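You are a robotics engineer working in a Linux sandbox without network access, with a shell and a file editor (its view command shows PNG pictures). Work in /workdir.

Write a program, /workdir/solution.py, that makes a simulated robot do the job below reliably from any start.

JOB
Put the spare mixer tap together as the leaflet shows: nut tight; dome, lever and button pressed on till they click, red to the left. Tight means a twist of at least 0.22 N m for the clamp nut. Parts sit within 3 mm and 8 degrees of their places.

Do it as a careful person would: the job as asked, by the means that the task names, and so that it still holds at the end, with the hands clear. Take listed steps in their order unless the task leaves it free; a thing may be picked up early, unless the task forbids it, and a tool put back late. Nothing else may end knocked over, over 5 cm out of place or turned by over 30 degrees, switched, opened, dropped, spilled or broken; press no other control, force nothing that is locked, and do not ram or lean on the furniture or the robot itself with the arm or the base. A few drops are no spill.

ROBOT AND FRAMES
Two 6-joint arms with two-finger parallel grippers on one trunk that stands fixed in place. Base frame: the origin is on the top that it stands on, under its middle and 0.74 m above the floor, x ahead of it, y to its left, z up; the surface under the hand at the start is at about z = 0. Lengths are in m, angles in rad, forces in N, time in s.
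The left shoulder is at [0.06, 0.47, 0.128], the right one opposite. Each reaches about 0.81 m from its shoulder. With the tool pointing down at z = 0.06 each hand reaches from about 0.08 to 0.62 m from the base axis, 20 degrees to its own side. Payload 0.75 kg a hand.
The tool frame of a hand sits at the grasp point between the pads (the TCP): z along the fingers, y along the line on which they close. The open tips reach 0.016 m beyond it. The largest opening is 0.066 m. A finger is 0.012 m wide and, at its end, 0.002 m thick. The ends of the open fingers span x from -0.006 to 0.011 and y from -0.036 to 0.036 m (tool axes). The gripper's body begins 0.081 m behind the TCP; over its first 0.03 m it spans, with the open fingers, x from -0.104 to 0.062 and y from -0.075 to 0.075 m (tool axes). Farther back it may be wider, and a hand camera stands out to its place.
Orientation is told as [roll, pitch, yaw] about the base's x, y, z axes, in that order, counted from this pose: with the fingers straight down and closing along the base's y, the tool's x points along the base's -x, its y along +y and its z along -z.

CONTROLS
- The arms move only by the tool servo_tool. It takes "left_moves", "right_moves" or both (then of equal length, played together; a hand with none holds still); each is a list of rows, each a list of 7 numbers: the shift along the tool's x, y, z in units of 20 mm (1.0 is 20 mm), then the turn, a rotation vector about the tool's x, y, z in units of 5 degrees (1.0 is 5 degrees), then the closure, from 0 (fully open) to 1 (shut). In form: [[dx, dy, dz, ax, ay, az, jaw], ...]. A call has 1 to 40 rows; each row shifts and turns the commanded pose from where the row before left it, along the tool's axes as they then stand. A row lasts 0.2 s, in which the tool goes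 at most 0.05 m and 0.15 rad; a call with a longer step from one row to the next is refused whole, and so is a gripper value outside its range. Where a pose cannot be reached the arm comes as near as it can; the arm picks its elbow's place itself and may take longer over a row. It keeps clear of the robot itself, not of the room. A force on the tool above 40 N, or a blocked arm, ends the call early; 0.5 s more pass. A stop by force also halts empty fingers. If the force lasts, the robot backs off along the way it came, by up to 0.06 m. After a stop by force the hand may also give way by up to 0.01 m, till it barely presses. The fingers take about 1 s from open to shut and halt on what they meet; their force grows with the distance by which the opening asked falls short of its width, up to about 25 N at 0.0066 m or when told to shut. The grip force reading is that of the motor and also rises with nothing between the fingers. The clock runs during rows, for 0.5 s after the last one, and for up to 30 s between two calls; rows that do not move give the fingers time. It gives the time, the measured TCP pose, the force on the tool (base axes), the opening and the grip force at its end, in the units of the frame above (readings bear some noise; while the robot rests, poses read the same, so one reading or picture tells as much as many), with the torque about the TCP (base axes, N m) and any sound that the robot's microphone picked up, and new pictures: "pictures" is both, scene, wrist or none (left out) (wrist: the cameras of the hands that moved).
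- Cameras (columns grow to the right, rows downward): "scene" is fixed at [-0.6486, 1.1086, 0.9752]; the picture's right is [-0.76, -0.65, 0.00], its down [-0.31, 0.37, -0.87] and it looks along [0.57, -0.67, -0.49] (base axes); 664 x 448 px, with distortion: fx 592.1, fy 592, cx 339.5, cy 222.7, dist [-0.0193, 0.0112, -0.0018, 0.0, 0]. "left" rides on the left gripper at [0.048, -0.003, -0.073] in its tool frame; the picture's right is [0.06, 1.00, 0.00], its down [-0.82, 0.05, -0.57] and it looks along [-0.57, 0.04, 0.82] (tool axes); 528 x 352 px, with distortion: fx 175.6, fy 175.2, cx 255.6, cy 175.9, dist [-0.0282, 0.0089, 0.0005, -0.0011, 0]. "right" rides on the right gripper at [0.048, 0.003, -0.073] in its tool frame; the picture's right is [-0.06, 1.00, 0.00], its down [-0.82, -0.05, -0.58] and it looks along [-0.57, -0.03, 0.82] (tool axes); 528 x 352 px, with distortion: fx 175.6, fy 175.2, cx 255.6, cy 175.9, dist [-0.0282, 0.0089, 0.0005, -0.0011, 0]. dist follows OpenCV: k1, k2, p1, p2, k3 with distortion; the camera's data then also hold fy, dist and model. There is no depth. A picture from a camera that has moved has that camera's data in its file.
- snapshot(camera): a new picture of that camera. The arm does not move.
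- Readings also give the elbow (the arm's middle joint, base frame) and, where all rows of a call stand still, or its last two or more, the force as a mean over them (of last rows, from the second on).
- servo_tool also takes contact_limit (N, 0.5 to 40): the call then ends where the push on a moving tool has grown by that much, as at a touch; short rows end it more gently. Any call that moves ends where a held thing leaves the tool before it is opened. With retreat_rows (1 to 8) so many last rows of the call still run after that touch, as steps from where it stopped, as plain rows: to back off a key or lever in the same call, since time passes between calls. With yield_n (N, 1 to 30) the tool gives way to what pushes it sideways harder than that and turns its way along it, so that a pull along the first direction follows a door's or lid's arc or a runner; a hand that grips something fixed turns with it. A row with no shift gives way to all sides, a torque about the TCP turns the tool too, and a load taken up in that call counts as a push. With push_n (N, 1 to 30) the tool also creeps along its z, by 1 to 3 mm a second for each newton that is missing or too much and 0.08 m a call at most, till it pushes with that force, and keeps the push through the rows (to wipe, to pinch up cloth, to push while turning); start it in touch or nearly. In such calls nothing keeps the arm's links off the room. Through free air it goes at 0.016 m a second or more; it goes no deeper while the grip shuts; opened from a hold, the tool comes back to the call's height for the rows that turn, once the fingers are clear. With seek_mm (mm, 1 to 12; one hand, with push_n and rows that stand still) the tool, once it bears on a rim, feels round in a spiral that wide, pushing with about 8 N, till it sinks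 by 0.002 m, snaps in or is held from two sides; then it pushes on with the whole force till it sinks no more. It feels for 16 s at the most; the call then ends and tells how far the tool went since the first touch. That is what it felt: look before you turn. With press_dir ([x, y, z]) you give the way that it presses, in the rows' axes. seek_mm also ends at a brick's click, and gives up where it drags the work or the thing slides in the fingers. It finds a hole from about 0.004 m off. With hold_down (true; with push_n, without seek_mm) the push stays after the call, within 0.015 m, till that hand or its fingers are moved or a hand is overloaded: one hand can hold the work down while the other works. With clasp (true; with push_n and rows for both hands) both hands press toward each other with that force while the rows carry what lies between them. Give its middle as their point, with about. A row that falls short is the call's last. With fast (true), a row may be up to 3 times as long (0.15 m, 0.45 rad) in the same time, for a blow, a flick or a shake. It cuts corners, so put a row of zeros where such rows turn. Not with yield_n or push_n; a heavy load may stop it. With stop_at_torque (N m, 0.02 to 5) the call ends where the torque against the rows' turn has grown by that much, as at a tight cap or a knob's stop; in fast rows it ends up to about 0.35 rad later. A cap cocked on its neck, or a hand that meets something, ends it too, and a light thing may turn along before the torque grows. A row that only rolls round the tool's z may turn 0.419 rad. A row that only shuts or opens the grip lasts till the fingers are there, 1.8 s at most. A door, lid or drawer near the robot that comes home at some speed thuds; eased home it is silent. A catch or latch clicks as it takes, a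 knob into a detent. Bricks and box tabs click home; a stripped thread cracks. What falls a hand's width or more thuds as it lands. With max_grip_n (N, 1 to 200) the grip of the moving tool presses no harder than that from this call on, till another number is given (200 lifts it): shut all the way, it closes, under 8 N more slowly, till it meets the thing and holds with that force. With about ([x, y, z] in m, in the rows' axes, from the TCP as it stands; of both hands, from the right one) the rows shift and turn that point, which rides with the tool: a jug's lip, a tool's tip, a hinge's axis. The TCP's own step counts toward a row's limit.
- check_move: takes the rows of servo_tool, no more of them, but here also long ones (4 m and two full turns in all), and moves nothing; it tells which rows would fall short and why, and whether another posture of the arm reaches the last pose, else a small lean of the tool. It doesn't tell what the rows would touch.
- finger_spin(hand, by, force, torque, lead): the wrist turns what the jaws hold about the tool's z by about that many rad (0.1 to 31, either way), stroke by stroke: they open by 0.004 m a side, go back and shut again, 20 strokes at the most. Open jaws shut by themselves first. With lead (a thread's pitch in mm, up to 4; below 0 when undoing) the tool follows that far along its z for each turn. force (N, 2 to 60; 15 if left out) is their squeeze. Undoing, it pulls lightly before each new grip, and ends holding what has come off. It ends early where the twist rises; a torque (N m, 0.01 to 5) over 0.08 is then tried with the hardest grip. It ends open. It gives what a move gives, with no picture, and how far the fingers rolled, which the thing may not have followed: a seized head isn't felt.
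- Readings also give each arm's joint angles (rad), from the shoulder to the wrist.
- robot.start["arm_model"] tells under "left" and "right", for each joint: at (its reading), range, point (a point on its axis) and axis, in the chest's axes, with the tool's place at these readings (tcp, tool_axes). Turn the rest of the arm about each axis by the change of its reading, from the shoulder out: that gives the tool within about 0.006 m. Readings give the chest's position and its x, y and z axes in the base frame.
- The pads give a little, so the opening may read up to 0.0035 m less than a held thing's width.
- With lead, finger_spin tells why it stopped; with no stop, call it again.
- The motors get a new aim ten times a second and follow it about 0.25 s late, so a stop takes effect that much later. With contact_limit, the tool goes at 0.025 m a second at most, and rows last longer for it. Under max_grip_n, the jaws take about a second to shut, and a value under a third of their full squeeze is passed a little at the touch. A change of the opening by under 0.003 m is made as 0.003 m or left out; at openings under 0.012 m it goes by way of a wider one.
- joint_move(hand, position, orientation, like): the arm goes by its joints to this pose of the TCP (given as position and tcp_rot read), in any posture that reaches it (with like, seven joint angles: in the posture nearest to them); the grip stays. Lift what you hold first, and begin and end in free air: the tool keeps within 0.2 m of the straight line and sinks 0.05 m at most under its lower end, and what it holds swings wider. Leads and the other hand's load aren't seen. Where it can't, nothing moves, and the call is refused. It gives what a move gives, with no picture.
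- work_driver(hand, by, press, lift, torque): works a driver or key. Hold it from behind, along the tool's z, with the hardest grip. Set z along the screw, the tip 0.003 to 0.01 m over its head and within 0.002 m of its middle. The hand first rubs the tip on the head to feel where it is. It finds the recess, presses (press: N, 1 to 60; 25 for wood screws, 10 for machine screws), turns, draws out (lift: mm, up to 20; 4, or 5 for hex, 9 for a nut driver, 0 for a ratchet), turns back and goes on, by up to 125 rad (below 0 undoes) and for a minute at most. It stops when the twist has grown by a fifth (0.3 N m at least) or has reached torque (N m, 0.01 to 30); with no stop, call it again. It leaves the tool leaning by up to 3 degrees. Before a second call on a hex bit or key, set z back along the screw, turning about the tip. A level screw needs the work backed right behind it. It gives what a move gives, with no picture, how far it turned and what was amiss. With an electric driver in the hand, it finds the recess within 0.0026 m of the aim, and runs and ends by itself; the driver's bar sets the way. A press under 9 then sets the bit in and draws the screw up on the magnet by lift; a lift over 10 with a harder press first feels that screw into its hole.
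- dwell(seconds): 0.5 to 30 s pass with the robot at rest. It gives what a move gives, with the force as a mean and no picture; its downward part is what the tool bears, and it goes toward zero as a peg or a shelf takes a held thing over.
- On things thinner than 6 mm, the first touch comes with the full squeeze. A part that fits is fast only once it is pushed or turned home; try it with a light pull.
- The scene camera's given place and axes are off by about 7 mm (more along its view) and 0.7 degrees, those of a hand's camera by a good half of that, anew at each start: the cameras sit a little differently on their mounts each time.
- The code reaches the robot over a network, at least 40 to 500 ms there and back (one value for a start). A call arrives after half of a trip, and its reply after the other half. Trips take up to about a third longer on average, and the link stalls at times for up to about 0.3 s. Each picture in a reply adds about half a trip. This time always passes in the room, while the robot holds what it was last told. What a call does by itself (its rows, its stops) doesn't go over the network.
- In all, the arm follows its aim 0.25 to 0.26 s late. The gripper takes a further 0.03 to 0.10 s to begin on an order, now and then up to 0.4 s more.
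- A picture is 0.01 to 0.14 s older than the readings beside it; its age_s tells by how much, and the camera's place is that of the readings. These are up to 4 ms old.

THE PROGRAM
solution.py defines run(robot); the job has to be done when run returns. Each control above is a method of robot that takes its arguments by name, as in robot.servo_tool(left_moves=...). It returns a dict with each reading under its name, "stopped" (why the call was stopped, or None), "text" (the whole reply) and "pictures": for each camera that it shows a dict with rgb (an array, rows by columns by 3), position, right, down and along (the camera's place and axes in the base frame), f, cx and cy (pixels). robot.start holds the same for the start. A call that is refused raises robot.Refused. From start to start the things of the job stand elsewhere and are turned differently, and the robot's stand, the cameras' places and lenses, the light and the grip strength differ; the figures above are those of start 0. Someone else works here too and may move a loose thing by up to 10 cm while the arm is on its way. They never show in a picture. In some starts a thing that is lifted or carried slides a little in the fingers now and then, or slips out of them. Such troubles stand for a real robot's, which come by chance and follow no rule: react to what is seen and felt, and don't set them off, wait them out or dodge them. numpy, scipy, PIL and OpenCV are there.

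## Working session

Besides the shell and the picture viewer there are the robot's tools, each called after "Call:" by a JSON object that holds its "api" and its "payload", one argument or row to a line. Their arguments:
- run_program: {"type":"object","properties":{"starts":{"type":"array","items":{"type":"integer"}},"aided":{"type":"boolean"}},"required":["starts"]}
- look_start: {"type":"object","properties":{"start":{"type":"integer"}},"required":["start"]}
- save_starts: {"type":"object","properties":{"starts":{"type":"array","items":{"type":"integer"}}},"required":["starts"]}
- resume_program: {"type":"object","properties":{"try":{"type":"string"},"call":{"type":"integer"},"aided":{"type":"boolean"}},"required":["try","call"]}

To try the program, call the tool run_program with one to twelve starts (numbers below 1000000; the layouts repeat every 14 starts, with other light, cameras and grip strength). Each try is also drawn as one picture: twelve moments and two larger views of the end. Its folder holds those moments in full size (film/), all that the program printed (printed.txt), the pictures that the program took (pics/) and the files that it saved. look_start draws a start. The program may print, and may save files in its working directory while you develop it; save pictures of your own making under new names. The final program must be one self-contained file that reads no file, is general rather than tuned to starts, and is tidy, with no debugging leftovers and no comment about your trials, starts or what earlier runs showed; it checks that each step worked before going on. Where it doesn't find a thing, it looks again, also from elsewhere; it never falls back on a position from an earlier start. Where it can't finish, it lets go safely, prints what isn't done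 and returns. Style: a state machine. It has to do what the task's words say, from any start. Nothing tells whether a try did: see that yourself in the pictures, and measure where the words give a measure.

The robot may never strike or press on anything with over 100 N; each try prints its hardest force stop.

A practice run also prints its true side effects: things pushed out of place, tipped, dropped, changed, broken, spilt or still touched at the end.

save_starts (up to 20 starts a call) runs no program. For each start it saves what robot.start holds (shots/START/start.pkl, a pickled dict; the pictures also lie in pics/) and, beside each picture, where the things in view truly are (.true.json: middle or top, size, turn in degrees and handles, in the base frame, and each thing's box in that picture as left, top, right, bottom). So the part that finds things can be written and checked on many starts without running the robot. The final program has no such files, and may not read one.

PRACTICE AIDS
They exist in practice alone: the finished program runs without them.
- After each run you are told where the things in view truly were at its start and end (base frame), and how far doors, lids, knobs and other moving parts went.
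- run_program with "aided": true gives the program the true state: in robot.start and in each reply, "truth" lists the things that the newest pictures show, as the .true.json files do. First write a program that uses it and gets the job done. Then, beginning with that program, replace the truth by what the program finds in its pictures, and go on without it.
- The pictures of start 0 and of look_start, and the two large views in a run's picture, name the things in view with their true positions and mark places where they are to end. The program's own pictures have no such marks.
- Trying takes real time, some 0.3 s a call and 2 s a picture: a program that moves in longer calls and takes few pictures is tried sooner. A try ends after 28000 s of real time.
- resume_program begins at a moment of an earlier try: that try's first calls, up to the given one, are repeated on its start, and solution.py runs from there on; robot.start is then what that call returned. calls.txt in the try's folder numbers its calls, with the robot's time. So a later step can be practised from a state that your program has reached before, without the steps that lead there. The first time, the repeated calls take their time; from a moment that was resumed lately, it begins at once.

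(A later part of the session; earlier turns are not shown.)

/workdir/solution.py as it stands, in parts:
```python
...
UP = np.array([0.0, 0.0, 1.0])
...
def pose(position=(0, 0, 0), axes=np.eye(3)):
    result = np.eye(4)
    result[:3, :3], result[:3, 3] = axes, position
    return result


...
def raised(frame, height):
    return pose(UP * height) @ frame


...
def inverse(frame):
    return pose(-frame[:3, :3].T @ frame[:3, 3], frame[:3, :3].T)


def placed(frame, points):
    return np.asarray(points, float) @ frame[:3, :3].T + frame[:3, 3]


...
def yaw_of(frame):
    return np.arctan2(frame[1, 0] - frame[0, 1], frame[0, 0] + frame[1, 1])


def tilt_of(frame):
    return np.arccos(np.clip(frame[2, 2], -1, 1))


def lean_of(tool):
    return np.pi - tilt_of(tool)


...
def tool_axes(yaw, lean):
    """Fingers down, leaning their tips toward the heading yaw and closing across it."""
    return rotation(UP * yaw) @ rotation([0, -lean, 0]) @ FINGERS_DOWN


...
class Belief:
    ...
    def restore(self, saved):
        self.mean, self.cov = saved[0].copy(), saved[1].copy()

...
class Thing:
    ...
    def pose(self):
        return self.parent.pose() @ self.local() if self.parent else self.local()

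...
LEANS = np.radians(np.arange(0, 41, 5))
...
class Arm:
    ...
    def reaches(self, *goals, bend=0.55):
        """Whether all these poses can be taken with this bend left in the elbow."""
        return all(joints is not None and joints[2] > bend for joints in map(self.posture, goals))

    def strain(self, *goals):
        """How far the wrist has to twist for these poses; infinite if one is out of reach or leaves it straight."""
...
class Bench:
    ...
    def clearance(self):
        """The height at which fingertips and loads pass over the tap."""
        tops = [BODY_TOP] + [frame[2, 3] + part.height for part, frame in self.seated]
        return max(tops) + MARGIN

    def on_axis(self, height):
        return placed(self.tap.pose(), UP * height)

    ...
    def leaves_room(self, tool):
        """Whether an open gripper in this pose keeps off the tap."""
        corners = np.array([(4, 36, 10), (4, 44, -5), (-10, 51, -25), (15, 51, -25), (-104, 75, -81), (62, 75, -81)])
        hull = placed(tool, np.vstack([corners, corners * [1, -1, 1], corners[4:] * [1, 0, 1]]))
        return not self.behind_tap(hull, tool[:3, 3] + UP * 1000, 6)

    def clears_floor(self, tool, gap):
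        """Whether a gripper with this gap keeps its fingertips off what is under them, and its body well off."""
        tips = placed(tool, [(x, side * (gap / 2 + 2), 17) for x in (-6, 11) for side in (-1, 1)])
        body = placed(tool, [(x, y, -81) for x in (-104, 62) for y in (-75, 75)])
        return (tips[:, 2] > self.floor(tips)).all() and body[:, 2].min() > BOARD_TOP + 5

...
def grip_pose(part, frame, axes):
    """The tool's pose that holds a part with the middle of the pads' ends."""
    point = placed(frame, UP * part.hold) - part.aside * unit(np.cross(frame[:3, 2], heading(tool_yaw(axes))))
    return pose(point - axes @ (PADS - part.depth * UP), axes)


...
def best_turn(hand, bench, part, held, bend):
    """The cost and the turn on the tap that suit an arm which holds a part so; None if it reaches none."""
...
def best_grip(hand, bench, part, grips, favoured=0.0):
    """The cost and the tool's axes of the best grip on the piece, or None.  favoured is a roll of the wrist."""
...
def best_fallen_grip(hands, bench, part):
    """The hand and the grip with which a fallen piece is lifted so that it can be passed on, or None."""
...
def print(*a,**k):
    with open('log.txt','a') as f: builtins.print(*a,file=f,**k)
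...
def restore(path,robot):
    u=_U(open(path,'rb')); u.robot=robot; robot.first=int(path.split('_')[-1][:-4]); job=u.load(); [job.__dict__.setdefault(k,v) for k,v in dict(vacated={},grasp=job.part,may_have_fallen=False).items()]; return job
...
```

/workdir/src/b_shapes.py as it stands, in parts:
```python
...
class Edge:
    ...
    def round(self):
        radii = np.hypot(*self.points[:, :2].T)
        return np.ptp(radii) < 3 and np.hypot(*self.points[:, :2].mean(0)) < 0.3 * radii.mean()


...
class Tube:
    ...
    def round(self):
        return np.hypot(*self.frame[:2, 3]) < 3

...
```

View /workdir/v/a.png

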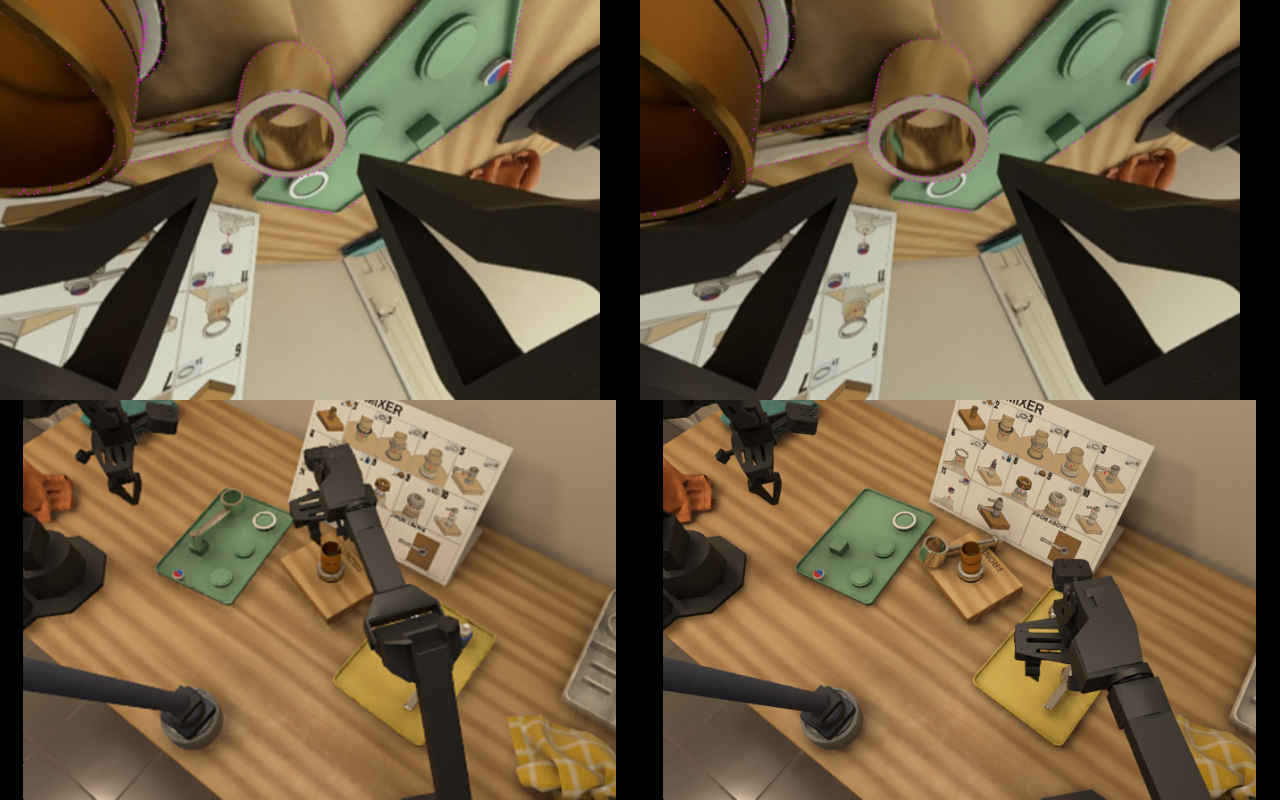

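```bash
cd /workdir && cat > t43.py <<'E'
from solution import *
import solution as S
class R:
    Refused=Exception
    def check_move(s,**k): return {'text':''}
for ck in (297,335):
    job=restore(f'runs/090_start25/ck_{ck}.pkl',R()); b=job.bench; part=job.part
    fr=b.piece.pose(); print('piece',fr[:3,3],np.degrees(yaw_of(fr)),np.degrees(tilt_of(fr)),fr[:3,2],'tap',b.tap.pose()[:3,3])
    for hand in job.hands:
        print(hand.side,best_grip(hand,b,part,part.grips))
        if ck!=297: continue
        for angle,_ in part.grips:
            for lean in LEANS:
                axes=fr[:3,:3]@tool_axes(angle,lean); tool=grip_pose(part,fr,axes)
                print('  ',round(angle,1),round(np.degrees(lean)),'lean_of %.0f'%np.degrees(lean_of(axes)),'room',b.leaves_room(tool),'reach',hand.reaches(tool,raised(tool,b.clearance())),'floor',b.clears_floor(tool,66),'strain %.1f'%hand.strain(tool,tool@pose(-100*UP)),'turn',best_turn(hand,b,part,inverse(tool)@fr,0.63) is not None, 'tap top in tool',placed(inverse(tool),b.on_axis(108)).round())
    print('fallen grip',best_fallen_grip(job.hands,b,part) is not None)
E
python3 t43.py; grep -n "def hides" -A22 src/b_shapes.py; cat src/g_tumble.py
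```

```text
piece [379.85  64.62  39.53] 52.885153779699515 17.661400909314832 [ 0.24 -0.19  0.95] tap [402.6  -22.5    0.56]
left None
   0.0 0 lean_of 18 room True reach False floor True strain inf turn False tap top in tool [ 58. -46. -38.]
   0.0 5 lean_of 18 room True reach False floor True strain inf turn False tap top in tool [ 53. -46. -43.]
   0.0 10 lean_of 21 room True reach False floor True strain inf turn False tap top in tool [ 48. -46. -47.]
   0.0 15 lean_of 23 room True reach False floor True strain inf turn False tap top in tool [ 42. -46. -51.]
   0.0 20 lean_of 27 room True reach False floor True strain inf turn True tap top in tool [ 37. -46. -54.]
   0.0 25 lean_of 31 room True reach False floor True strain inf turn True tap top in tool [ 31. -46. -56.]
   0.0 30 lean_of 35 room False reach False floor True strain inf turn True tap top in tool [ 25. -46. -59.]
   0.0 35 lean_of 39 room False reach False floor True strain inf turn True tap top in tool [ 18. -46. -60.]
   0.0 40 lean_of 44 room False reach False floor True strain inf turn True tap top in tool [ 12. -46. -61.]
   3.1 0 lean_of 18 room True reach False floor True strain inf turn False tap top in tool [-52.  46. -38.]
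   3.1 5 lean_of 18 room True reach False floor True strain inf turn False tap top in tool [-56.  46. -33.]
   3.1 10 lean_of 20 room True reach False floor True strain inf turn False tap top in tool [-60.  46. -28.]
   3.1 15 lean_of 23 room True reach False floor True strain inf turn False tap top in tool [-63.  46. -22.]
   3.1 20 lean_of 26 room True reach False floor True strain inf turn True tap top in tool [-66.  46. -16.]
   3.1 25 lean_of 30 room True reach False floor True strain inf turn True tap top in tool [-68.  46. -10.]
   3.1 30 lean_of 34 room True reach False floor True strain inf turn True tap top in tool [-70.  46.  -4.]
   3.1 35 lean_of 38 room True reach False floor True strain inf turn True tap top in tool [-71.  46.   3.]
   3.1 40 lean_of 43 room True reach False floor True strain inf turn True tap top in tool [-72.  46.   9.]
right (np.float64(0.587520144397469), array([[-0.65, -0.76,  0.04],
       [-0.64,  0.57,  0.51],
       [-0.41,  0.3 , -0.86]]))
   0.0 0 lean_of 18 room True reach False floor True strain inf turn False tap top in tool [ 58. -46. -38.]
   0.0 5 lean_of 18 room True reach False floor True strain inf turn False tap top in tool [ 53. -46. -43.]
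   0.0 10 lean_of 21 room True reach False floor True strain inf turn True tap top in tool [ 48. -46. -47.]
   0.0 15 lean_of 23 room True reach False floor True strain 1.5 turn True tap top in tool [ 42. -46. -51.]
   0.0 20 lean_of 27 room True reach False floor True strain 1.3 turn True tap top in tool [ 37. -46. -54.]
   0.0 25 lean_of 31 room True reach True floor True strain 1.1 turn True tap top in tool [ 31. -46. -56.]
   0.0 30 lean_of 35 room False reach True floor True strain 0.9 turn True tap top in tool [ 25. -46. -59.]
   0.0 35 lean_of 39 room False reach True floor True strain 0.7 turn True tap top in tool [ 18. -46. -60.]
   0.0 40 lean_of 44 room False reach True floor True strain 0.6 turn True tap top in tool [ 12. -46. -61.]
   3.1 0 lean_of 18 room True reach False floor True strain inf turn False tap top in tool [-52.  46. -38.]
   3.1 5 lean_of 18 room True reach False floor True strain inf turn False tap top in tool [-56.  46. -33.]
   3.1 10 lean_of 20 room True reach False floor True strain inf turn True tap top in tool [-60.  46. -28.]
   3.1 15 lean_of 23 room True reach False floor True strain inf turn True tap top in tool [-63.  46. -22.]
   3.1 20 lean_of 26 room True reach False floor True strain inf turn True tap top in tool [-66.  46. -16.]
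   3.1 25 lean_of 30 room True reach False floor True strain inf turn True tap top in tool [-68.  46. -10.]
   3.1 30 lean_of 34 room True reach False floor True strain inf turn True tap top in tool [-70.  46.  -4.]
   3.1 35 lean_of 38 room True reach False floor True strain inf turn True tap top in tool [-71.  46.   3.]
   3.1 40 lean_of 43 room True reach False floor True strain inf turn True tap top in tool [-72.  46.   9.]
fallen grip False
piece [377.73  65.17  42.39] 55.465074332461484 18.0083913219823 [ 0.26 -0.17  0.95] tap [401.44 -22.01   0.59]
left None
right (np.float64(0.6470099857059441), array([[-0.62, -0.78,  0.06],
       [-0.63,  0.54,  0.56],
       [-0.47,  0.31, -0.83]]))
fallen grip True
52:    def hides(self, points, eye, margin):
53-        back = inverse(self.frame)
54-        points = placed(back, points)
55-        rays = placed(back, eye) - points + 1e-9
56-        a = (self.bottom - margin - points[:, 2]) / rays[:, 2]
57-        b = (self.top + margin - points[:, 2]) / rays[:, 2]
58-        enter, leave = np.maximum(np.minimum(a, b), 0), np.minimum(np.maximum(a, b), 1)
59-        nearest = np.clip(-(points[:, :2] * rays[:, :2]).sum(1) / (rays[:, :2] ** 2).sum(1), enter, leave)
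60-        radii = [np.linalg.norm(points[:, :2] + t[:, None] * rays[:, :2], axis=1) for t in (nearest, enter, leave)]
61-        return (leave > enter) & (radii[0] < self.outer + margin) & (np.maximum(*radii[1:]) > self.inner - margin)
62-
63-
64-@dataclass
65-class Shape:
66-    edges: list
67-    tubes: list
68-    paints: list
69-
70-    def __add__(self, other):
71-        return Shape(self.edges + other.edges, self.tubes + other.tubes, self.paints + other.paints)
72-
73-    def moved(self, frame):
74-        return Shape(*([item.moved(frame) for item in items] for items in (self.edges, self.tubes, self.paints)))
# ---------------------------------------------------------------- searching for a part that has fallen

def evidence(shape, views, frame, shifts):
    """Like match, but over several pictures, each with its camera, and the higher the more of them a pose explains."""
    total = np.zeros(len(shifts))
    for shot, camera in views:
        to_camera = inverse(camera) @ frame
        eye, moves = inverse(to_camera)[:3, 3], np.float32(shifts @ camera[:3, :3])[:, None]
        points, tangents, _, _ = shape.outline(eye)
        near = placed(to_camera, points)
        in_view = shot.shows(shot.pixels(near)) & (near[:, 2] > 40)
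        weights = in_view * np.linalg.norm(np.cross(tangents, unit(eye - points)), axis=1)
        total += (shot.runs_along(near, tangents @ to_camera[:3, :3].T, moves) - 0.2) @ weights * 2 / len(shape.points)
        points, _, looks, number = shape.visible(shape.paints, eye)
        spots = shot.pixels(np.float32(placed(to_camera, points)) + moves)
        for paint in set(number):
            agreement = sample(shot.evidence(looks[number == paint][0]), spots[:, number == paint])
            total += 0.3 * agreement.mean(1) / len(set(number))
    return total / len(views)


def best_shift(shape, views, frame, shifts, penalties=0.0):
    scores = evidence(shape, views, frame, shifts) - penalties
    return scores.max(), pose(shifts[scores.argmax()]) @ frame


def ranked(fits):
    return sorted(fits, key=lambda fit: -fit[0])


def first_guesses(shape, attitude, views, floor, places):
    """The best few poses of a shape that lies in an attitude, turned in any way, within 50 mm of one of some places."""
    centre, cell, guesses = shape.centre, square(48.3, 30), []
    arms = (shape.points - centre) @ attitude.T
    for place in places:
        shifts = place + cell + UP * (floor(place + cell)[:, None] - arms[:, 2].min())
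        for yaw in np.arange(0, 2 * np.pi, 9 / np.abs(arms).max()):
            frame = pose(shifts.mean(0)) @ turned(yaw) @ pose(-attitude @ centre, attitude)
            guesses.append(best_shift(shape, views[-1:], frame, shifts - shifts.mean(0)))
    rays = [(frame, placed(frame, centre) - views[-1][1][:3, 3]) for _, frame in ranked(guesses)[:16]]
    return ranked(best_shift(shape, views, frame, np.outer(range(-10, 31, 5), ray / ray[2])) for frame, ray in rays)[:3]


def polish(shape, views, floor, frame):
    """The score and the pose to which a random search leads from a frame.  The shape should touch the floor."""
    random, centre, best = np.random.default_rng(0), shape.centre, (-np.inf, frame)
    for scale in np.geomspace(1, 0.1, 100):
        trial = best[1] @ pose(centre, rotation(0.25 * scale * random.random() * random.normal(size=3))) @ pose(-centre)
        shifts, points = 4 * scale * random.normal(size=(60, 3)), placed(trial, shape.points)
        gaps = (points[:, 2] - floor(points)).min() + shifts[:, 2]
        best = ranked([best, best_shift(shape, views, trial, shifts, 0.002 * np.maximum(gaps, -10 * (gaps + 3)))])[0]
    return best


def search_fallen(shape, attitudes, views, floor, places):
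    """The scores and poses, best first, of a shape that lies in about one of some attitudes near one of some places."""
    return ranked(polish(shape, views, floor, frame) for attitude in attitudes
                  for _, frame in first_guesses(shape, attitude, views, floor, places * [1, 1, 0]))
```

```bash
cd /workdir && ls && ls src && wc -l src/*.py && cat build.sh
```

```text
a2.py
an1.py
b2.py
ba1.py
ba2.py
bak
base.py
bias.py
brief.sh
build.sh
crop.py
crp.py
d1.py
d2.py
d2.sh
d3.py
dev.py
e1.py
e2.py
e3.py
ed.py
ed1.py
ef.py
em.py
f1.py
f2.py
f3.py
f4.py
f5.py
f6.py
fing.py
fitp.py
hk.sh
kin.py
kp.py
lagp.py
lg.sh
mk.sh
mont.py
ov.py
p1.py
pics
plot.py
probe.py
r.py
r1.py
rawpic.py
replay.py
res.sh
res2.sh
runs
sc.sh
seal.sh
shots
sm.sh
sol.py
solution.py
spouts.pkl
src
start0
sub.py
sysid.py
t1.py
t10.py
t11.py
t12.py
t13.py
t14.py
t15.py
t16.py
t17.py
t18.py
t19.py
t2.py
t20.py
t21.py
t22.py
t23.py
t24.py
t25.py
t26.py
t27.py
t28.py
t29.py
t3.py
t30.py
t31.py
t32.py
t33.py
t34.py
t35.py
t36.py
t37.py
t38.py
t4.py
t40.py
t41.py
t42.py
t43.py
t5.py
t6.py
t7.py
t8.py
t9.py
tile.py
v
v1.py
x1.py
x10.py
x2.py
x3.py
x4.py
x5.py
x6.py
x7.py
x8.py
x9.py
y.py
y038.py
a_geom.py
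b_shapes.py
c_shot.py
d_belief.py
e_hand.py
e_move.py
f_track.py
g_search.py
g_tumble.py
h_parts.py
k_job.py
   112 src/a_geom.py
   246 src/b_shapes.py
   153 src/c_shot.py
   105 src/d_belief.py
   157 src/e_hand.py
   132 src/e_move.py
   125 src/f_track.py
    97 src/g_search.py
    60 src/g_tumble.py
   397 src/h_parts.py
   715 src/k_job.py
  2299 total
#!/bin/bash
# build.sh [extra files]: sol.py = library, solution.py = library + extras
cat /workdir/src/*.py > /workdir/sol.py
cat /workdir/sol.py "$@" > /workdir/solution.py
```

```bash
cd /workdir && grep -n "leaves_room\|LIFT_FALLEN\|best_fallen_grip\|last_seen\|def best_grip\|fallen" src/*.py
```

```text
src/a_geom.py:6:one that has fallen over is lifted as it lies and passed to the other hand, which takes it the right way up.
src/b_shapes.py:219:# The parts as they look from any side, for when they have fallen over.  Chrome shows stripes along its tubes.
src/g_tumble.py:1:# ---------------------------------------------------------------- searching for a part that has fallen
src/g_tumble.py:55:def search_fallen(shape, attitudes, views, floor, places):
src/h_parts.py:32:    """How a part is found and held when it has fallen over."""
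src/h_parts.py:73:    fallen: Fallen = None
src/h_parts.py:99:         hold=36, depth=3, width=52.5, press=(RIM_GAP, 40), grips=ALONG_ARM, swivels=True, fallen=FALLEN_SPOUT),
src/h_parts.py:103:         hold=56, depth=4, width=7.9, press=(17, 50), grips=ON_FLATS, keyed=True, fallen=FALLEN_CARTRIDGE),
src/h_parts.py:105:         hold=10, depth=4, width=48, press=(36, 16), fallen=FALLEN_NUT),
src/h_parts.py:107:         hold=8, depth=3, width=55.4, press=(29, 22), clicks=True, fallen=FALLEN_DOME),
src/h_parts.py:110:         fallen=FALLEN_LEVER),
src/h_parts.py:112:         hold=7, depth=2, width=23, press=(6, 11), swivels=True, clicks=True, fallen=FALLEN_BUTTON),
src/h_parts.py:177:    def leaves_room(self, tool):
src/h_parts.py:302:    return part.fallen is not None and tilt_of(frame) > 0.12
src/h_parts.py:327:def best_grip(hand, bench, part, grips, favoured=0.0):
src/h_parts.py:342:        if lean in short or not (bench.leaves_room(tool) and hand.reaches(tool, raised(tool, bench.clearance()))):
src/h_parts.py:360:    """Where a hand that holds a fallen part so can pass it on: the part's pose and the taker's axes there, or None."""
src/h_parts.py:374:                    if strain < 2.7 and placed(frame, part.fallen.shape.points)[:, 2].min() > bench.clearance() + 30:
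src/h_parts.py:382:def best_fallen_grip(hands, bench, part):
src/h_parts.py:383:    """The hand and the grip with which a fallen piece is lifted so that it can be passed on, or None."""
src/h_parts.py:384:    frame, gap, options = bench.piece.pose(), wide_of(part.fallen.width), []
src/h_parts.py:386:        for grip in part.fallen.grips:
src/h_parts.py:388:            if lean_of(tool) < 0.8 and bench.leaves_room(tool) and bench.clears_floor(tool, gap):
src/k_job.py:7:    LIFT_FALLEN = auto()
src/k_job.py:38:        self.last_seen = np.array([330.0, 250 * self.part.side, 0])
src/k_job.py:40:        self.grasp = self.part      # or self.part.fallen, while the piece is held as it fell
src/k_job.py:42:        self.fastened = self.may_have_fallen = False
src/k_job.py:74:            self.look_for(self.piece, self.last_seen)
src/k_job.py:79:            self.may_have_fallen = True
src/k_job.py:81:        self.last_seen = self.piece.pose()[:3, 3]
src/k_job.py:84:        return State.PICK if self.piece.shape is self.part.shape else State.LIFT_FALLEN
src/k_job.py:90:        plans = [(plan[0] + 0.3 * (hand.sign * self.last_seen[1] < 0), plan[1], hand) for plan, hand in plans if plan]
src/k_job.py:108:        if not part.pad and not self.may_have_fallen:
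src/k_job.py:118:    def lift_fallen(self):
src/k_job.py:119:        piece, plan = self.piece, best_fallen_grip(self.hands, self.bench, self.part)
src/k_job.py:133:        self.close_in(goal, self.part.fallen)
src/k_job.py:140:        """Holds the fallen piece up to the other hand, which takes it by its top."""
src/k_job.py:163:            self.grasp = part if holder is taker else part.fallen
src/k_job.py:170:        place, held = self.vacated.get(taker, self.last_seen), inverse(piece.local())
src/k_job.py:176:        self.last_seen = place
src/k_job.py:260:            self.last_seen = piece.pose()[:3, 3]
src/k_job.py:261:        at_tap = piece.parent and np.hypot(*(self.last_seen - self.tap.pose()[:3, 3])[:2]) < 45
src/k_job.py:262:        self.may_have_fallen |= piece.parent is not None
src/k_job.py:360:        """Searches a picture for the piece.  If it may have fallen, finds out from close by how it lies."""
src/k_job.py:361:        piece, fallen, bench = self.piece, self.part.fallen, self.bench
src/k_job.py:363:        if not (fallen and self.may_have_fallen):
src/k_job.py:365:        shape, score, frame = fallen.shape, fallen.score, piece.pose() if upright else None
src/k_job.py:368:            score, frame = search_fallen(shape, fallen.attitudes, [(shot, self.hand.camera())], bench.floor, places)[0]
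src/k_job.py:369:        views = self.views_of(placed(frame, shape.centre)) if score > 0.8 * fallen.score else []
src/k_job.py:372:        fits = search_fallen(shape, fallen.attitudes, views, bench.floor, placed(frame, [shape.centre]))
src/k_job.py:374:        if score < fallen.score or upright and tilt_of(frame) * np.ptp(shape.points[:, 1]) < 18:
src/k_job.py:395:            if hand.reaches(view) and self.bench.leaves_room(view) and hand.clears_body(view):
```

```bash
cd /workdir && cat src/h_parts.py
```

```text
# ---------------------------------------------------------------- the parts, in the leaflet's order

RIM_GAP = 46        # the opening with which the fingertips pass just outside the tap's body
ANY_GRIP = tuple((angle, 0.0) for angle in np.radians(np.arange(0, 360, 15)))
ON_FLATS = tuple((angle, 0.0) for angle in np.radians([0, 90, 180, 270]))
ALONG_ARM = ((0.0, 0.0), (np.pi, 0.0))
ACROSS_HANDLE = tuple((np.radians(side + skew), abs(skew) / 300) for side in (90, -90) for skew in range(-30, 31, 10))
UPRIGHT, UPSIDE_DOWN = np.eye(3), rotation([0, np.pi, 0])
ON_SIDES = [rotation([0, side * np.pi / 2, 0]) for side in (-1, 1)]


def tipped(angle, attitude):
    return rotation([angle, 0, 0]) @ attitude


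def foot_grips(depth, angles):
    """Poses of the tool that hold a part by its foot."""
    leans = [rotation(UP * angle) @ rotation([0, lean, 0])
             for angle in np.radians(angles) for lean in np.radians([-30, -15, 0, 15, 30])]
    return [pose(UP * depth - axes @ PADS, axes) for axes in leans]


def flank_grips(middle):
    """Poses of the tool that hold something round, whose axis is the z of a frame, from any side."""
    level = [tool_axes(yaw, np.pi / 2 + lean) @ rotation(UP * roll)
             for yaw in np.radians(np.arange(0, 360, 15)) for lean in (-0.35, 0, 0.35) for roll in (0, np.pi)]
    return [middle @ pose(-axes @ (PADS - 5 * UP), axes) for axes in level]


@dataclass(frozen=True)
class Fallen:
    """How a part is found and held when it has fallen over."""
    shape: Shape
    score: float            # the least evidence that counts as a sighting
    attitudes: list         # in which it comes to lie
    grips: list             # poses of the tool in the part's frame
    width: float            # the opening in these grips


FALLEN_SPOUT = Fallen(WHOLE_SPOUT, 0.24, [UPRIGHT, tipped(0.8, UPRIGHT), UPSIDE_DOWN, *ON_SIDES],
                      flank_grips(SPOUT.tubes[1].frame @ pose(32 * UP)), 20)
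FALLEN_CARTRIDGE = Fallen(WHOLE_CARTRIDGE, 0.5, [UPRIGHT, ON_SIDES[0]], flank_grips(pose(14 * UP)), 34.5)
FALLEN_NUT = Fallen(WHOLE_NUT, 0.68, [tipped(0.2, UPRIGHT), tipped(0.2, UPSIDE_DOWN)],
                    foot_grips(6, range(0, 360, 30)), 53)
FALLEN_DOME = Fallen(WHOLE_DOME, 0.4, FALLEN_NUT.attitudes, foot_grips(7, range(0, 360, 30)), 55.4)
FALLEN_LEVER = Fallen(WHOLE_LEVER, 0.4, [UPRIGHT, tipped(0.3, UPSIDE_DOWN), tipped(-0.3, UPSIDE_DOWN)],
                      foot_grips(6, (0, 180)), 42.8)
FALLEN_BUTTON = Fallen(WHOLE_BUTTON, 0.5, [UPRIGHT, UPSIDE_DOWN, ON_SIDES[0]],
                       foot_grips(5, range(0, 360, 30)) + flank_grips(pose(-3 * UP)), 23)


@dataclass(frozen=True)
class Part:
    name: str
    shape: Shape
    score: float            # the least match that counts as a sighting
    side: int               # 1 if it is laid out on the left, -1 on the right
    height: float
    rim: float              # height of its foot where it has to be in line with the tap,
    rest: float             # where it is let go,
    seat: float             # and on the finished tap
    hold: float             # height on it at which it is gripped,
    depth: float            # how far the fingertips reach below that,
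    width: float            # and the opening in the grip
    press: tuple            # the opening with which the fingertips press it down, and the height on it where they do
    grips: tuple = ANY_GRIP     # headings of the tool in the part's frame, each with a cost
    force: float = FULL_GRIP
    aside: float = 0.0      # distance of the grip from its axis
    pad: float = 0.0        # height of the pad that it is laid out on
    keyed: bool = False     # goes on in one direction only
    swivels: bool = False   # can be turned to the front when it is on
    clicks: bool = False
    fallen: Fallen = None

    @property
    def over(self):
        """How far its top stands over the fingertips in the grip."""
        return self.height - self.hold + self.depth

    @property
    def is_ring(self):
        """Whether it is so flat that it can hang aslant on the tap's rim."""
        return self.press[0] == RIM_GAP and self.height <= 10

    @property
    def wobble(self):
        """How far it may tilt in the fingers during one move."""
        return 0.004 if self.force == FULL_GRIP else 0.025


PARTS = [
    Part("base seal", SEAL, score=1.0, side=1, height=4, rim=108, rest=107, seat=32,
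         hold=2, depth=3.2, width=5, press=(RIM_GAP, 4), force=15, aside=24, pad=8),
    Part("chrome plinth", PLINTH, score=0.88, side=-1, height=10, rim=108, rest=36, seat=36,
         hold=7, depth=2, width=54.7, press=(RIM_GAP, 10)),
    Part("lower bearing ring", RING, score=1.0, side=1, height=5, rim=108, rest=46, seat=46,
         hold=2.5, depth=4.5, width=52, press=(RIM_GAP, 5), force=15, pad=8),
    Part("swivel spout", SPOUT, score=0.8, side=1, height=40, rim=108, rest=51, seat=51,
         hold=36, depth=3, width=52.5, press=(RIM_GAP, 40), grips=ALONG_ARM, swivels=True, fallen=FALLEN_SPOUT),
    Part("upper bearing ring", RING, score=1.0, side=1, height=5, rim=108, rest=91, seat=91,
         hold=2.5, depth=4.5, width=52, press=(RIM_GAP, 5), force=15, pad=8),
    Part("cartridge", CARTRIDGE, score=0.68, side=-1, height=64, rim=108, rest=84, seat=74,
         hold=56, depth=4, width=7.9, press=(17, 50), grips=ON_FLATS, keyed=True, fallen=FALLEN_CARTRIDGE),
    Part("clamp nut", NUT, score=0.9, side=-1, height=16, rim=113, rest=102, seat=97.3,
         hold=10, depth=4, width=48, press=(36, 16), fallen=FALLEN_NUT),
    Part("chrome dome", DOME, score=0.76, side=-1, height=22, rim=114, rest=101, seat=100,
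         hold=8, depth=3, width=55.4, press=(29, 22), clicks=True, fallen=FALLEN_DOME),
    Part("lever", LEVER, score=0.85, side=-1, height=28, rim=138, rest=124.5, seat=123.5,
         hold=10, depth=5, width=42.8, press=(24, 23), grips=ACROSS_HANDLE, keyed=True, clicks=True,
         fallen=FALLEN_LEVER),
    Part("index button", BUTTON, score=0.95, side=1, height=11, rim=152, rest=147, seat=146,
         hold=7, depth=2, width=23, press=(6, 11), swivels=True, clicks=True, fallen=FALLEN_BUTTON),
]
NUT_PITCH, NUT_TORQUE = 1.5, 0.3
SPOUT_DROOP = pose(axes=rotation([0.025, 0, 0]))        # on the tap, under the weight of its arm
MEETING = np.array([300.0, 0.0, 290.0])        # where one hand passes a part to the other
STEEP = 0.42        # a ring that hangs on the rim with more tilt than this cannot be pressed level
MARGIN = 28.0       # between the top of the tap and what passes over it


def hanging(low, tilt):
    """The pose on the tap of a ring that has caught on the rim, with its low side toward a heading."""
    middle = (20.7 - 21.2 * np.cos(tilt)) * heading(low) + UP * (BODY_TOP - 6 - 5 * tilt)
    return pose(middle, rotation(tilt * np.cross(UP, heading(low))))


# ---------------------------------------------------------------- the table

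class Bench:
    """The trays, the tap as far as it is built, and the one piece that is being worked on."""

    def __init__(self, belief):
        self.belief = belief
        self.trays = [Thing(belief, paint + " tray", tray(paint), 0.6) for paint in ("green", "yellow")]
        self.tap = Thing(belief, "tap body", BODY, 0.8)
        self.piece = Thing(belief, None, None, None)
        self.landmarks = self.trays + [self.tap]
        self.things = self.landmarks + [self.piece]
        self.seated = []        # each part on the tap, with its pose there

    def take_up(self, part):
        self.piece.forget()
        self.piece.name, self.piece.shape, self.piece.score = part.name, part.shape, part.score

    def restack(self):
        """Gives the tap the shape that it has with the seated parts on it.  Thin ones blur into the stack."""
        shapes = []
        for number, (part, frame) in enumerate(self.seated):
            distinct = part.height > 20 or number > len(self.seated) - 3
            shapes.append((part.shape if distinct else replace(part.shape, edges=[])).moved(frame))
        paints = [*BODY.paints[-2:], shapes[-1].paints[0], circle(48, BOARD_TOP, "wood")]
        self.tap.shape = replace(sum(shapes, BODY), paints=paints)
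        self.tap.score = 0.5

    def clearance(self):
        """The height at which fingertips and loads pass over the tap."""
        tops = [BODY_TOP] + [frame[2, 3] + part.height for part, frame in self.seated]
        return max(tops) + MARGIN

    def on_axis(self, height):
        return placed(self.tap.pose(), UP * height)

    def floor(self, points):
        """The height of what lies under each point."""
        heights = np.zeros(len(points))
        surfaces = [((97, 137), TRAY_FLOOR), ((97, 137), TRAY_FLOOR), ((90, 70), BOARD_TOP)]
        for thing, (size, top) in zip(self.landmarks, surfaces):
            if thing.known:
                heights[(np.abs(placed(inverse(thing.pose()), points)[:, :2]) < size).all(1)] = top
        return heights

    def behind_tap(self, points, eye, margin):
        back = inverse(self.tap.pose())
        return any(replace(tube, inner=0).hides(placed(back, points), placed(back, eye), margin).any()
                   for tube in self.tap.shape.tubes)

    def leaves_room(self, tool):
        """Whether an open gripper in this pose keeps off the tap."""
        corners = np.array([(4, 36, 10), (4, 44, -5), (-10, 51, -25), (15, 51, -25), (-104, 75, -81), (62, 75, -81)])
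        hull = placed(tool, np.vstack([corners, corners * [1, -1, 1], corners[4:] * [1, 0, 1]]))
        return not self.behind_tap(hull, tool[:3, 3] + UP * 1000, 6)

    def clears_floor(self, tool, gap):
        """Whether a gripper with this gap keeps its fingertips off what is under them, and its body well off."""
        tips = placed(tool, [(x, side * (gap / 2 + 2), 17) for x in (-6, 11) for side in (-1, 1)])
        body = placed(tool, [(x, y, -81) for x in (-104, 62) for y in (-75, 75)])
        return (tips[:, 2] > self.floor(tips)).all() and body[:, 2].min() > BOARD_TOP + 5

    def straddles(self, tool, gap):
        """Whether fingertips with this gap in this pose meet the rim of a tray or the edge of the board."""
        tips = placed(tool, [(x, y, 17) for x in (-6, 11) for y in np.linspace(-gap / 2 - 7, gap / 2 + 7, 9)])
        return np.ptp(self.floor(tips)) > 0 and tips[:, 2].min() < BOARD_TOP + 4

    def slips(self, thing):
        """How a thing may have moved unnoticed: a little, and a lot."""
        if thing.parent is self.tap:
            return doubt(0, 1.5, 0.005, 0.06), doubt(1.5, 5, 0.12, 0.15)
        if thing.parent:
            return doubt(1.5, 1.5, 0.05, 0.05), doubt(4, 4, 0.15, 0.15)
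        return doubt(4, 0, 0, 0.05), doubt(8, 4, 0.2, 0.12) if thing is self.piece else doubt(10, 0, 0, 0.12)

    def update(self, shot):
        """Follows all things in a picture.  Returns for each whether it was found, or None if it was out of view."""
        found = dict.fromkeys(self.things)
        for thing in self.things:
            if thing.known and np.linalg.norm(thing.pose()[:3, 3] - shot.hand.camera()[:3, 3]) < 480:
                least = 0.55 if thing in self.trays or thing.shape is SEAL or thing.shape is RING else 0.45
                share = follow(thing, shot, self.things, least, self.slips(thing))
                found[thing] = None if share is None else share >= least
        if found[self.piece] and self.piece.parent in (None, self.tap, shot.hand):
            self.measure_turn(shot)
        return found

    def measure_turn(self, shot):
        """Measures the turn of a button by its colours, and that of a spout on the tap by its arm."""
        piece, turn = self.piece, None
        if piece.shape is BUTTON:
            turn, sigma = button_turn(shot, piece.pose()), 0.025
        elif piece.shape is SPOUT and piece.parent is self.tap:
            turn, sigma = spout_turn(shot, piece.pose()), 0.008
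        if turn is not None:
            piece.loosen(doubt(0, 0, 0, abs(turn)))
            self.belief.measure(piece.seen_from(shot)[5:], [turn], [sigma])

    def spot(self, thing, shot, pad=0.0):
        """Searches a picture for a thing.  Returns whether it was found."""
        is_piece = thing is self.piece
        saved, base = self.belief.save(), thing.base

        def floor(points):
            return self.floor(points) + pad if is_piece else np.zeros(len(points))

        def doubtful(frame):
            """The tap mirrors other things, and of a tray on the far side there is only a corner to be seen."""
            if is_piece:
                return self.behind_tap(frame[None, :3, 3], shot.hand.camera()[:3, 3], 3)
            return thing in self.trays and shot.hand.sign * frame[1, 3] < 0

        for score, frame in search(thing.shape, shot, floor, np.array([340.0, 0, 0]), 500):
            if score < thing.score or doubtful(frame):
                continue
            sight(thing, shot, frame, doubt(0, 0.3 + 0.6 * pad, 0.003))
            if (track(thing, shot, self.things, 0.55) or 0) >= 0.55:
                return True
            self.belief.restore(saved)
            thing.base = base
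        return False

    def spot_on_tap(self, part, shot, turn):
        """Searches a picture for the piece at any height on the tap.  Returns whether it was found."""
        piece, saved, fits = self.piece, self.belief.save(), []
        paint = Shape([], part.shape.tubes, part.shape.paints[:1])
        frames = [pose(UP * height) for height in np.arange(part.seat, part.rim + 4, 4)]
        if part.is_ring:
            frames += [hanging(low, tilt) for tilt in np.arange(0.22, 1.4, 0.22)
                       for low in np.linspace(0, 2 * np.pi, int(5 + 18 * tilt), endpoint=False)]
        for frame in frames:
            self.belief.restore(saved)
            sigmas = doubt(2, 2, 0.07, 0.15) if frame[2, 3] > part.rim - 10 else doubt(0.5, 2, 0.04, 0.15)
            piece.put(frame @ turned(turn), sigmas, self.tap)
            share = track(piece, shot, self.things, 0) or 0
            hidden = Shape([], self.tap.shape.tubes, []).moved(inverse(piece.local()))
            score = share + 0.5 * match(paint + hidden, shot, piece.pose(), np.zeros((1, 3)))[0]
            if score > 0.5 and piece.local()[2, 3] > part.seat - 1.7:
                fits.append((score, piece.base, self.belief.save()))
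        _, piece.base, best = max(fits, key=lambda fit: fit[0], default=(0, None, saved))
        self.belief.restore(best)
        if fits:
            self.measure_turn(shot)
        else:
            piece.forget()
        return piece.known

    def survey(self, shot):
        """Follows the landmarks in a picture, and searches it for those that are not where they were."""
        found = self.update(shot)
        for thing in self.landmarks:
            if found[thing] is False or not thing.known:
                found[thing] = self.spot(thing, shot)
        return found


# ---------------------------------------------------------------- choosing a grip

def grip_pose(part, frame, axes):
    """The tool's pose that holds a part with the middle of the pads' ends."""
    point = placed(frame, UP * part.hold) - part.aside * unit(np.cross(frame[:3, 2], heading(tool_yaw(axes))))
    return pose(point - axes @ (PADS - part.depth * UP), axes)


def backed_off(tool, over, gap):
    """A gripping tool, with a part's top so far over its tips, drawn up and then back till there is a gap."""
    return raised(tool, over + np.clip(gap, -over, 15)) @ pose(-UP * max(gap - 15, 0))


def wide_of(width):
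    """The opening with which the fingers go round something."""
    return min(width + 15, WIDEST)


def is_slanted(part, frame):
    return part.fallen is not None and tilt_of(frame) > 0.12


def swing_to_front(tap, turn):
    """How far a spout with this turn on the tap has to swing, never by way of the far side."""
    front = wrap(yaw_of(tap) + np.pi / 2)
    return front - wrap(front + turn)


def best_turn(hand, bench, part, held, bend):
    """The cost and the turn on the tap that suit an arm which holds a part so; None if it reaches none."""
    tap = bench.tap.pose()
    roll = tool_yaw(tap @ inverse(held)) - hand.outward(tap[:3, 3])
    turns = np.zeros(1) if part.keyed else np.r_[0, np.radians(np.arange(-60, 61, 20)) - roll]
    costs = 0.15 * np.abs(wrap(roll + turns)) + 0.25 * part.swivels * (turns != 0)
    if part.shape is SPOUT:
        nozzle = tap[0, 3] + 150 * np.sin(yaw_of(tap) + turns)
        costs += 0.1 * np.abs(swing_to_front(tap, turns)) + np.maximum(nozzle - max(nozzle[0], 460), 0) / 50
    for cost, turn in sorted(zip(costs, turns)):
        tools = [tap @ pose(UP * height) @ turned(turn) @ inverse(held) for height in (bench.clearance(), part.rest)]
        if hand.reaches(*tools, bend=bend):
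            return cost, turn
    return None


def best_grip(hand, bench, part, grips, favoured=0.0):
    """The cost and the tool's axes of the best grip on the piece, or None.  favoured is a roll of the wrist."""
    frame, slanted = bench.piece.pose(), is_slanted(part, bench.piece.pose())
    frame = frame if slanted else pose(frame[:3, 3]) @ turned(yaw_of(frame))
    outward, gap, options = hand.outward(frame[:3, 3]), wide_of(part.width), []
    for lean in LEANS:
        for angle, cost in grips:
            axes = frame[:3, :3] @ tool_axes(angle, lean)
            roll = abs(wrap(tool_yaw(axes) - outward - favoured))
            options.append((max(lean, lean_of(axes)) + cost + 0.05 * roll, axes, lean))
    best, short = None, set()
    for cost, axes, lean in sorted(options, key=lambda option: option[0]):
        if best and cost > best[0] - 0.01:
            break
        tool = grip_pose(part, frame, axes)
        if lean in short or not (bench.leaves_room(tool) and hand.reaches(tool, raised(tool, bench.clearance()))):
            continue
        if slanted and not (bench.clears_floor(tool, gap) and hand.strain(tool, tool @ pose(-100 * UP)) < np.inf):
            continue
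        turn = best_turn(hand, bench, part, inverse(tool) @ frame, 0.63)
        if turn is None and not part.keyed:
            short.add(lean)
        if turn is None:
            continue
        cost += turn[0] + bench.straddles(tool, gap)
        near = pose(-8 * heading(outward)) @ tool
        way = raised(near, 150), raised(near @ pose(-85 * UP), 30), near @ turned(0.1), raised(near, -8) @ turned(-0.1)
        if (best is None or cost < best[0]) and hand.clears_body(*way):
            best = cost, axes
    return best


def best_meeting(giver, taker, bench, part, held):
    """Where a hand that holds a fallen part so can pass it on: the part's pose and the taker's axes there, or None."""
    for lean in LEANS:
        options = []
        for angle, cost in ANY_GRIP if part.shape is CARTRIDGE else part.grips:
            grip = grip_pose(part, pose(), tool_axes(angle, lean))
            crossed = abs((held @ grip)[1, 1]) < 0.26 and (held @ grip)[2, 2] < 0.25
            if not crossed or best_turn(taker, bench, part, inverse(grip), 0.63) is None:
                continue
            for slant in (0, np.pi / 4, np.pi / 2):
                for roll in np.radians(np.arange(0, 360, 30)):
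                    tool = pose(MEETING, tool_axes(giver.sign * np.pi / 2, slant)) @ turned(roll)
                    frame = tool @ inverse(grip)
                    strain = max(giver.strain(frame @ inverse(held)),
                                 taker.strain(tool, frame @ backed_off(grip, part.over, 80)))
                    if strain < 2.7 and placed(frame, part.fallen.shape.points)[:, 2].min() > bench.clearance() + 30:
                        options.append((strain + cost + abs((held @ grip)[1, 1]), frame, tool))
        for _, frame, tool in sorted(options, key=lambda option: option[0])[:4]:
            if giver.clears_body(frame @ inverse(held)) and taker.clears_body(tool @ pose(-100 * UP)):
                return frame, tool[:3, :3]
    return None


def best_fallen_grip(hands, bench, part):
    """The hand and the grip with which a fallen piece is lifted so that it can be passed on, or None."""
    frame, gap, options = bench.piece.pose(), wide_of(part.fallen.width), []
    for hand in hands:
        for grip in part.fallen.grips:
            tool = frame @ grip
            if lean_of(tool) < 0.8 and bench.leaves_room(tool) and bench.clears_floor(tool, gap):
                strain = hand.strain(tool, tool @ pose(-100 * UP), raised(tool, bench.clearance()))
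                options.append((lean_of(tool) + 0.15 * strain + bench.straddles(tool, gap), hand, grip))
    for cost, hand, grip in sorted(options, key=lambda option: option[0])[:12]:
        if cost < np.inf and hand.clears_body(raised(frame @ grip, 150), frame @ grip):
            if best_meeting(hand, hands[hand is hands[0]], bench, part, inverse(grip)):
                return hand, grip
    return None
```

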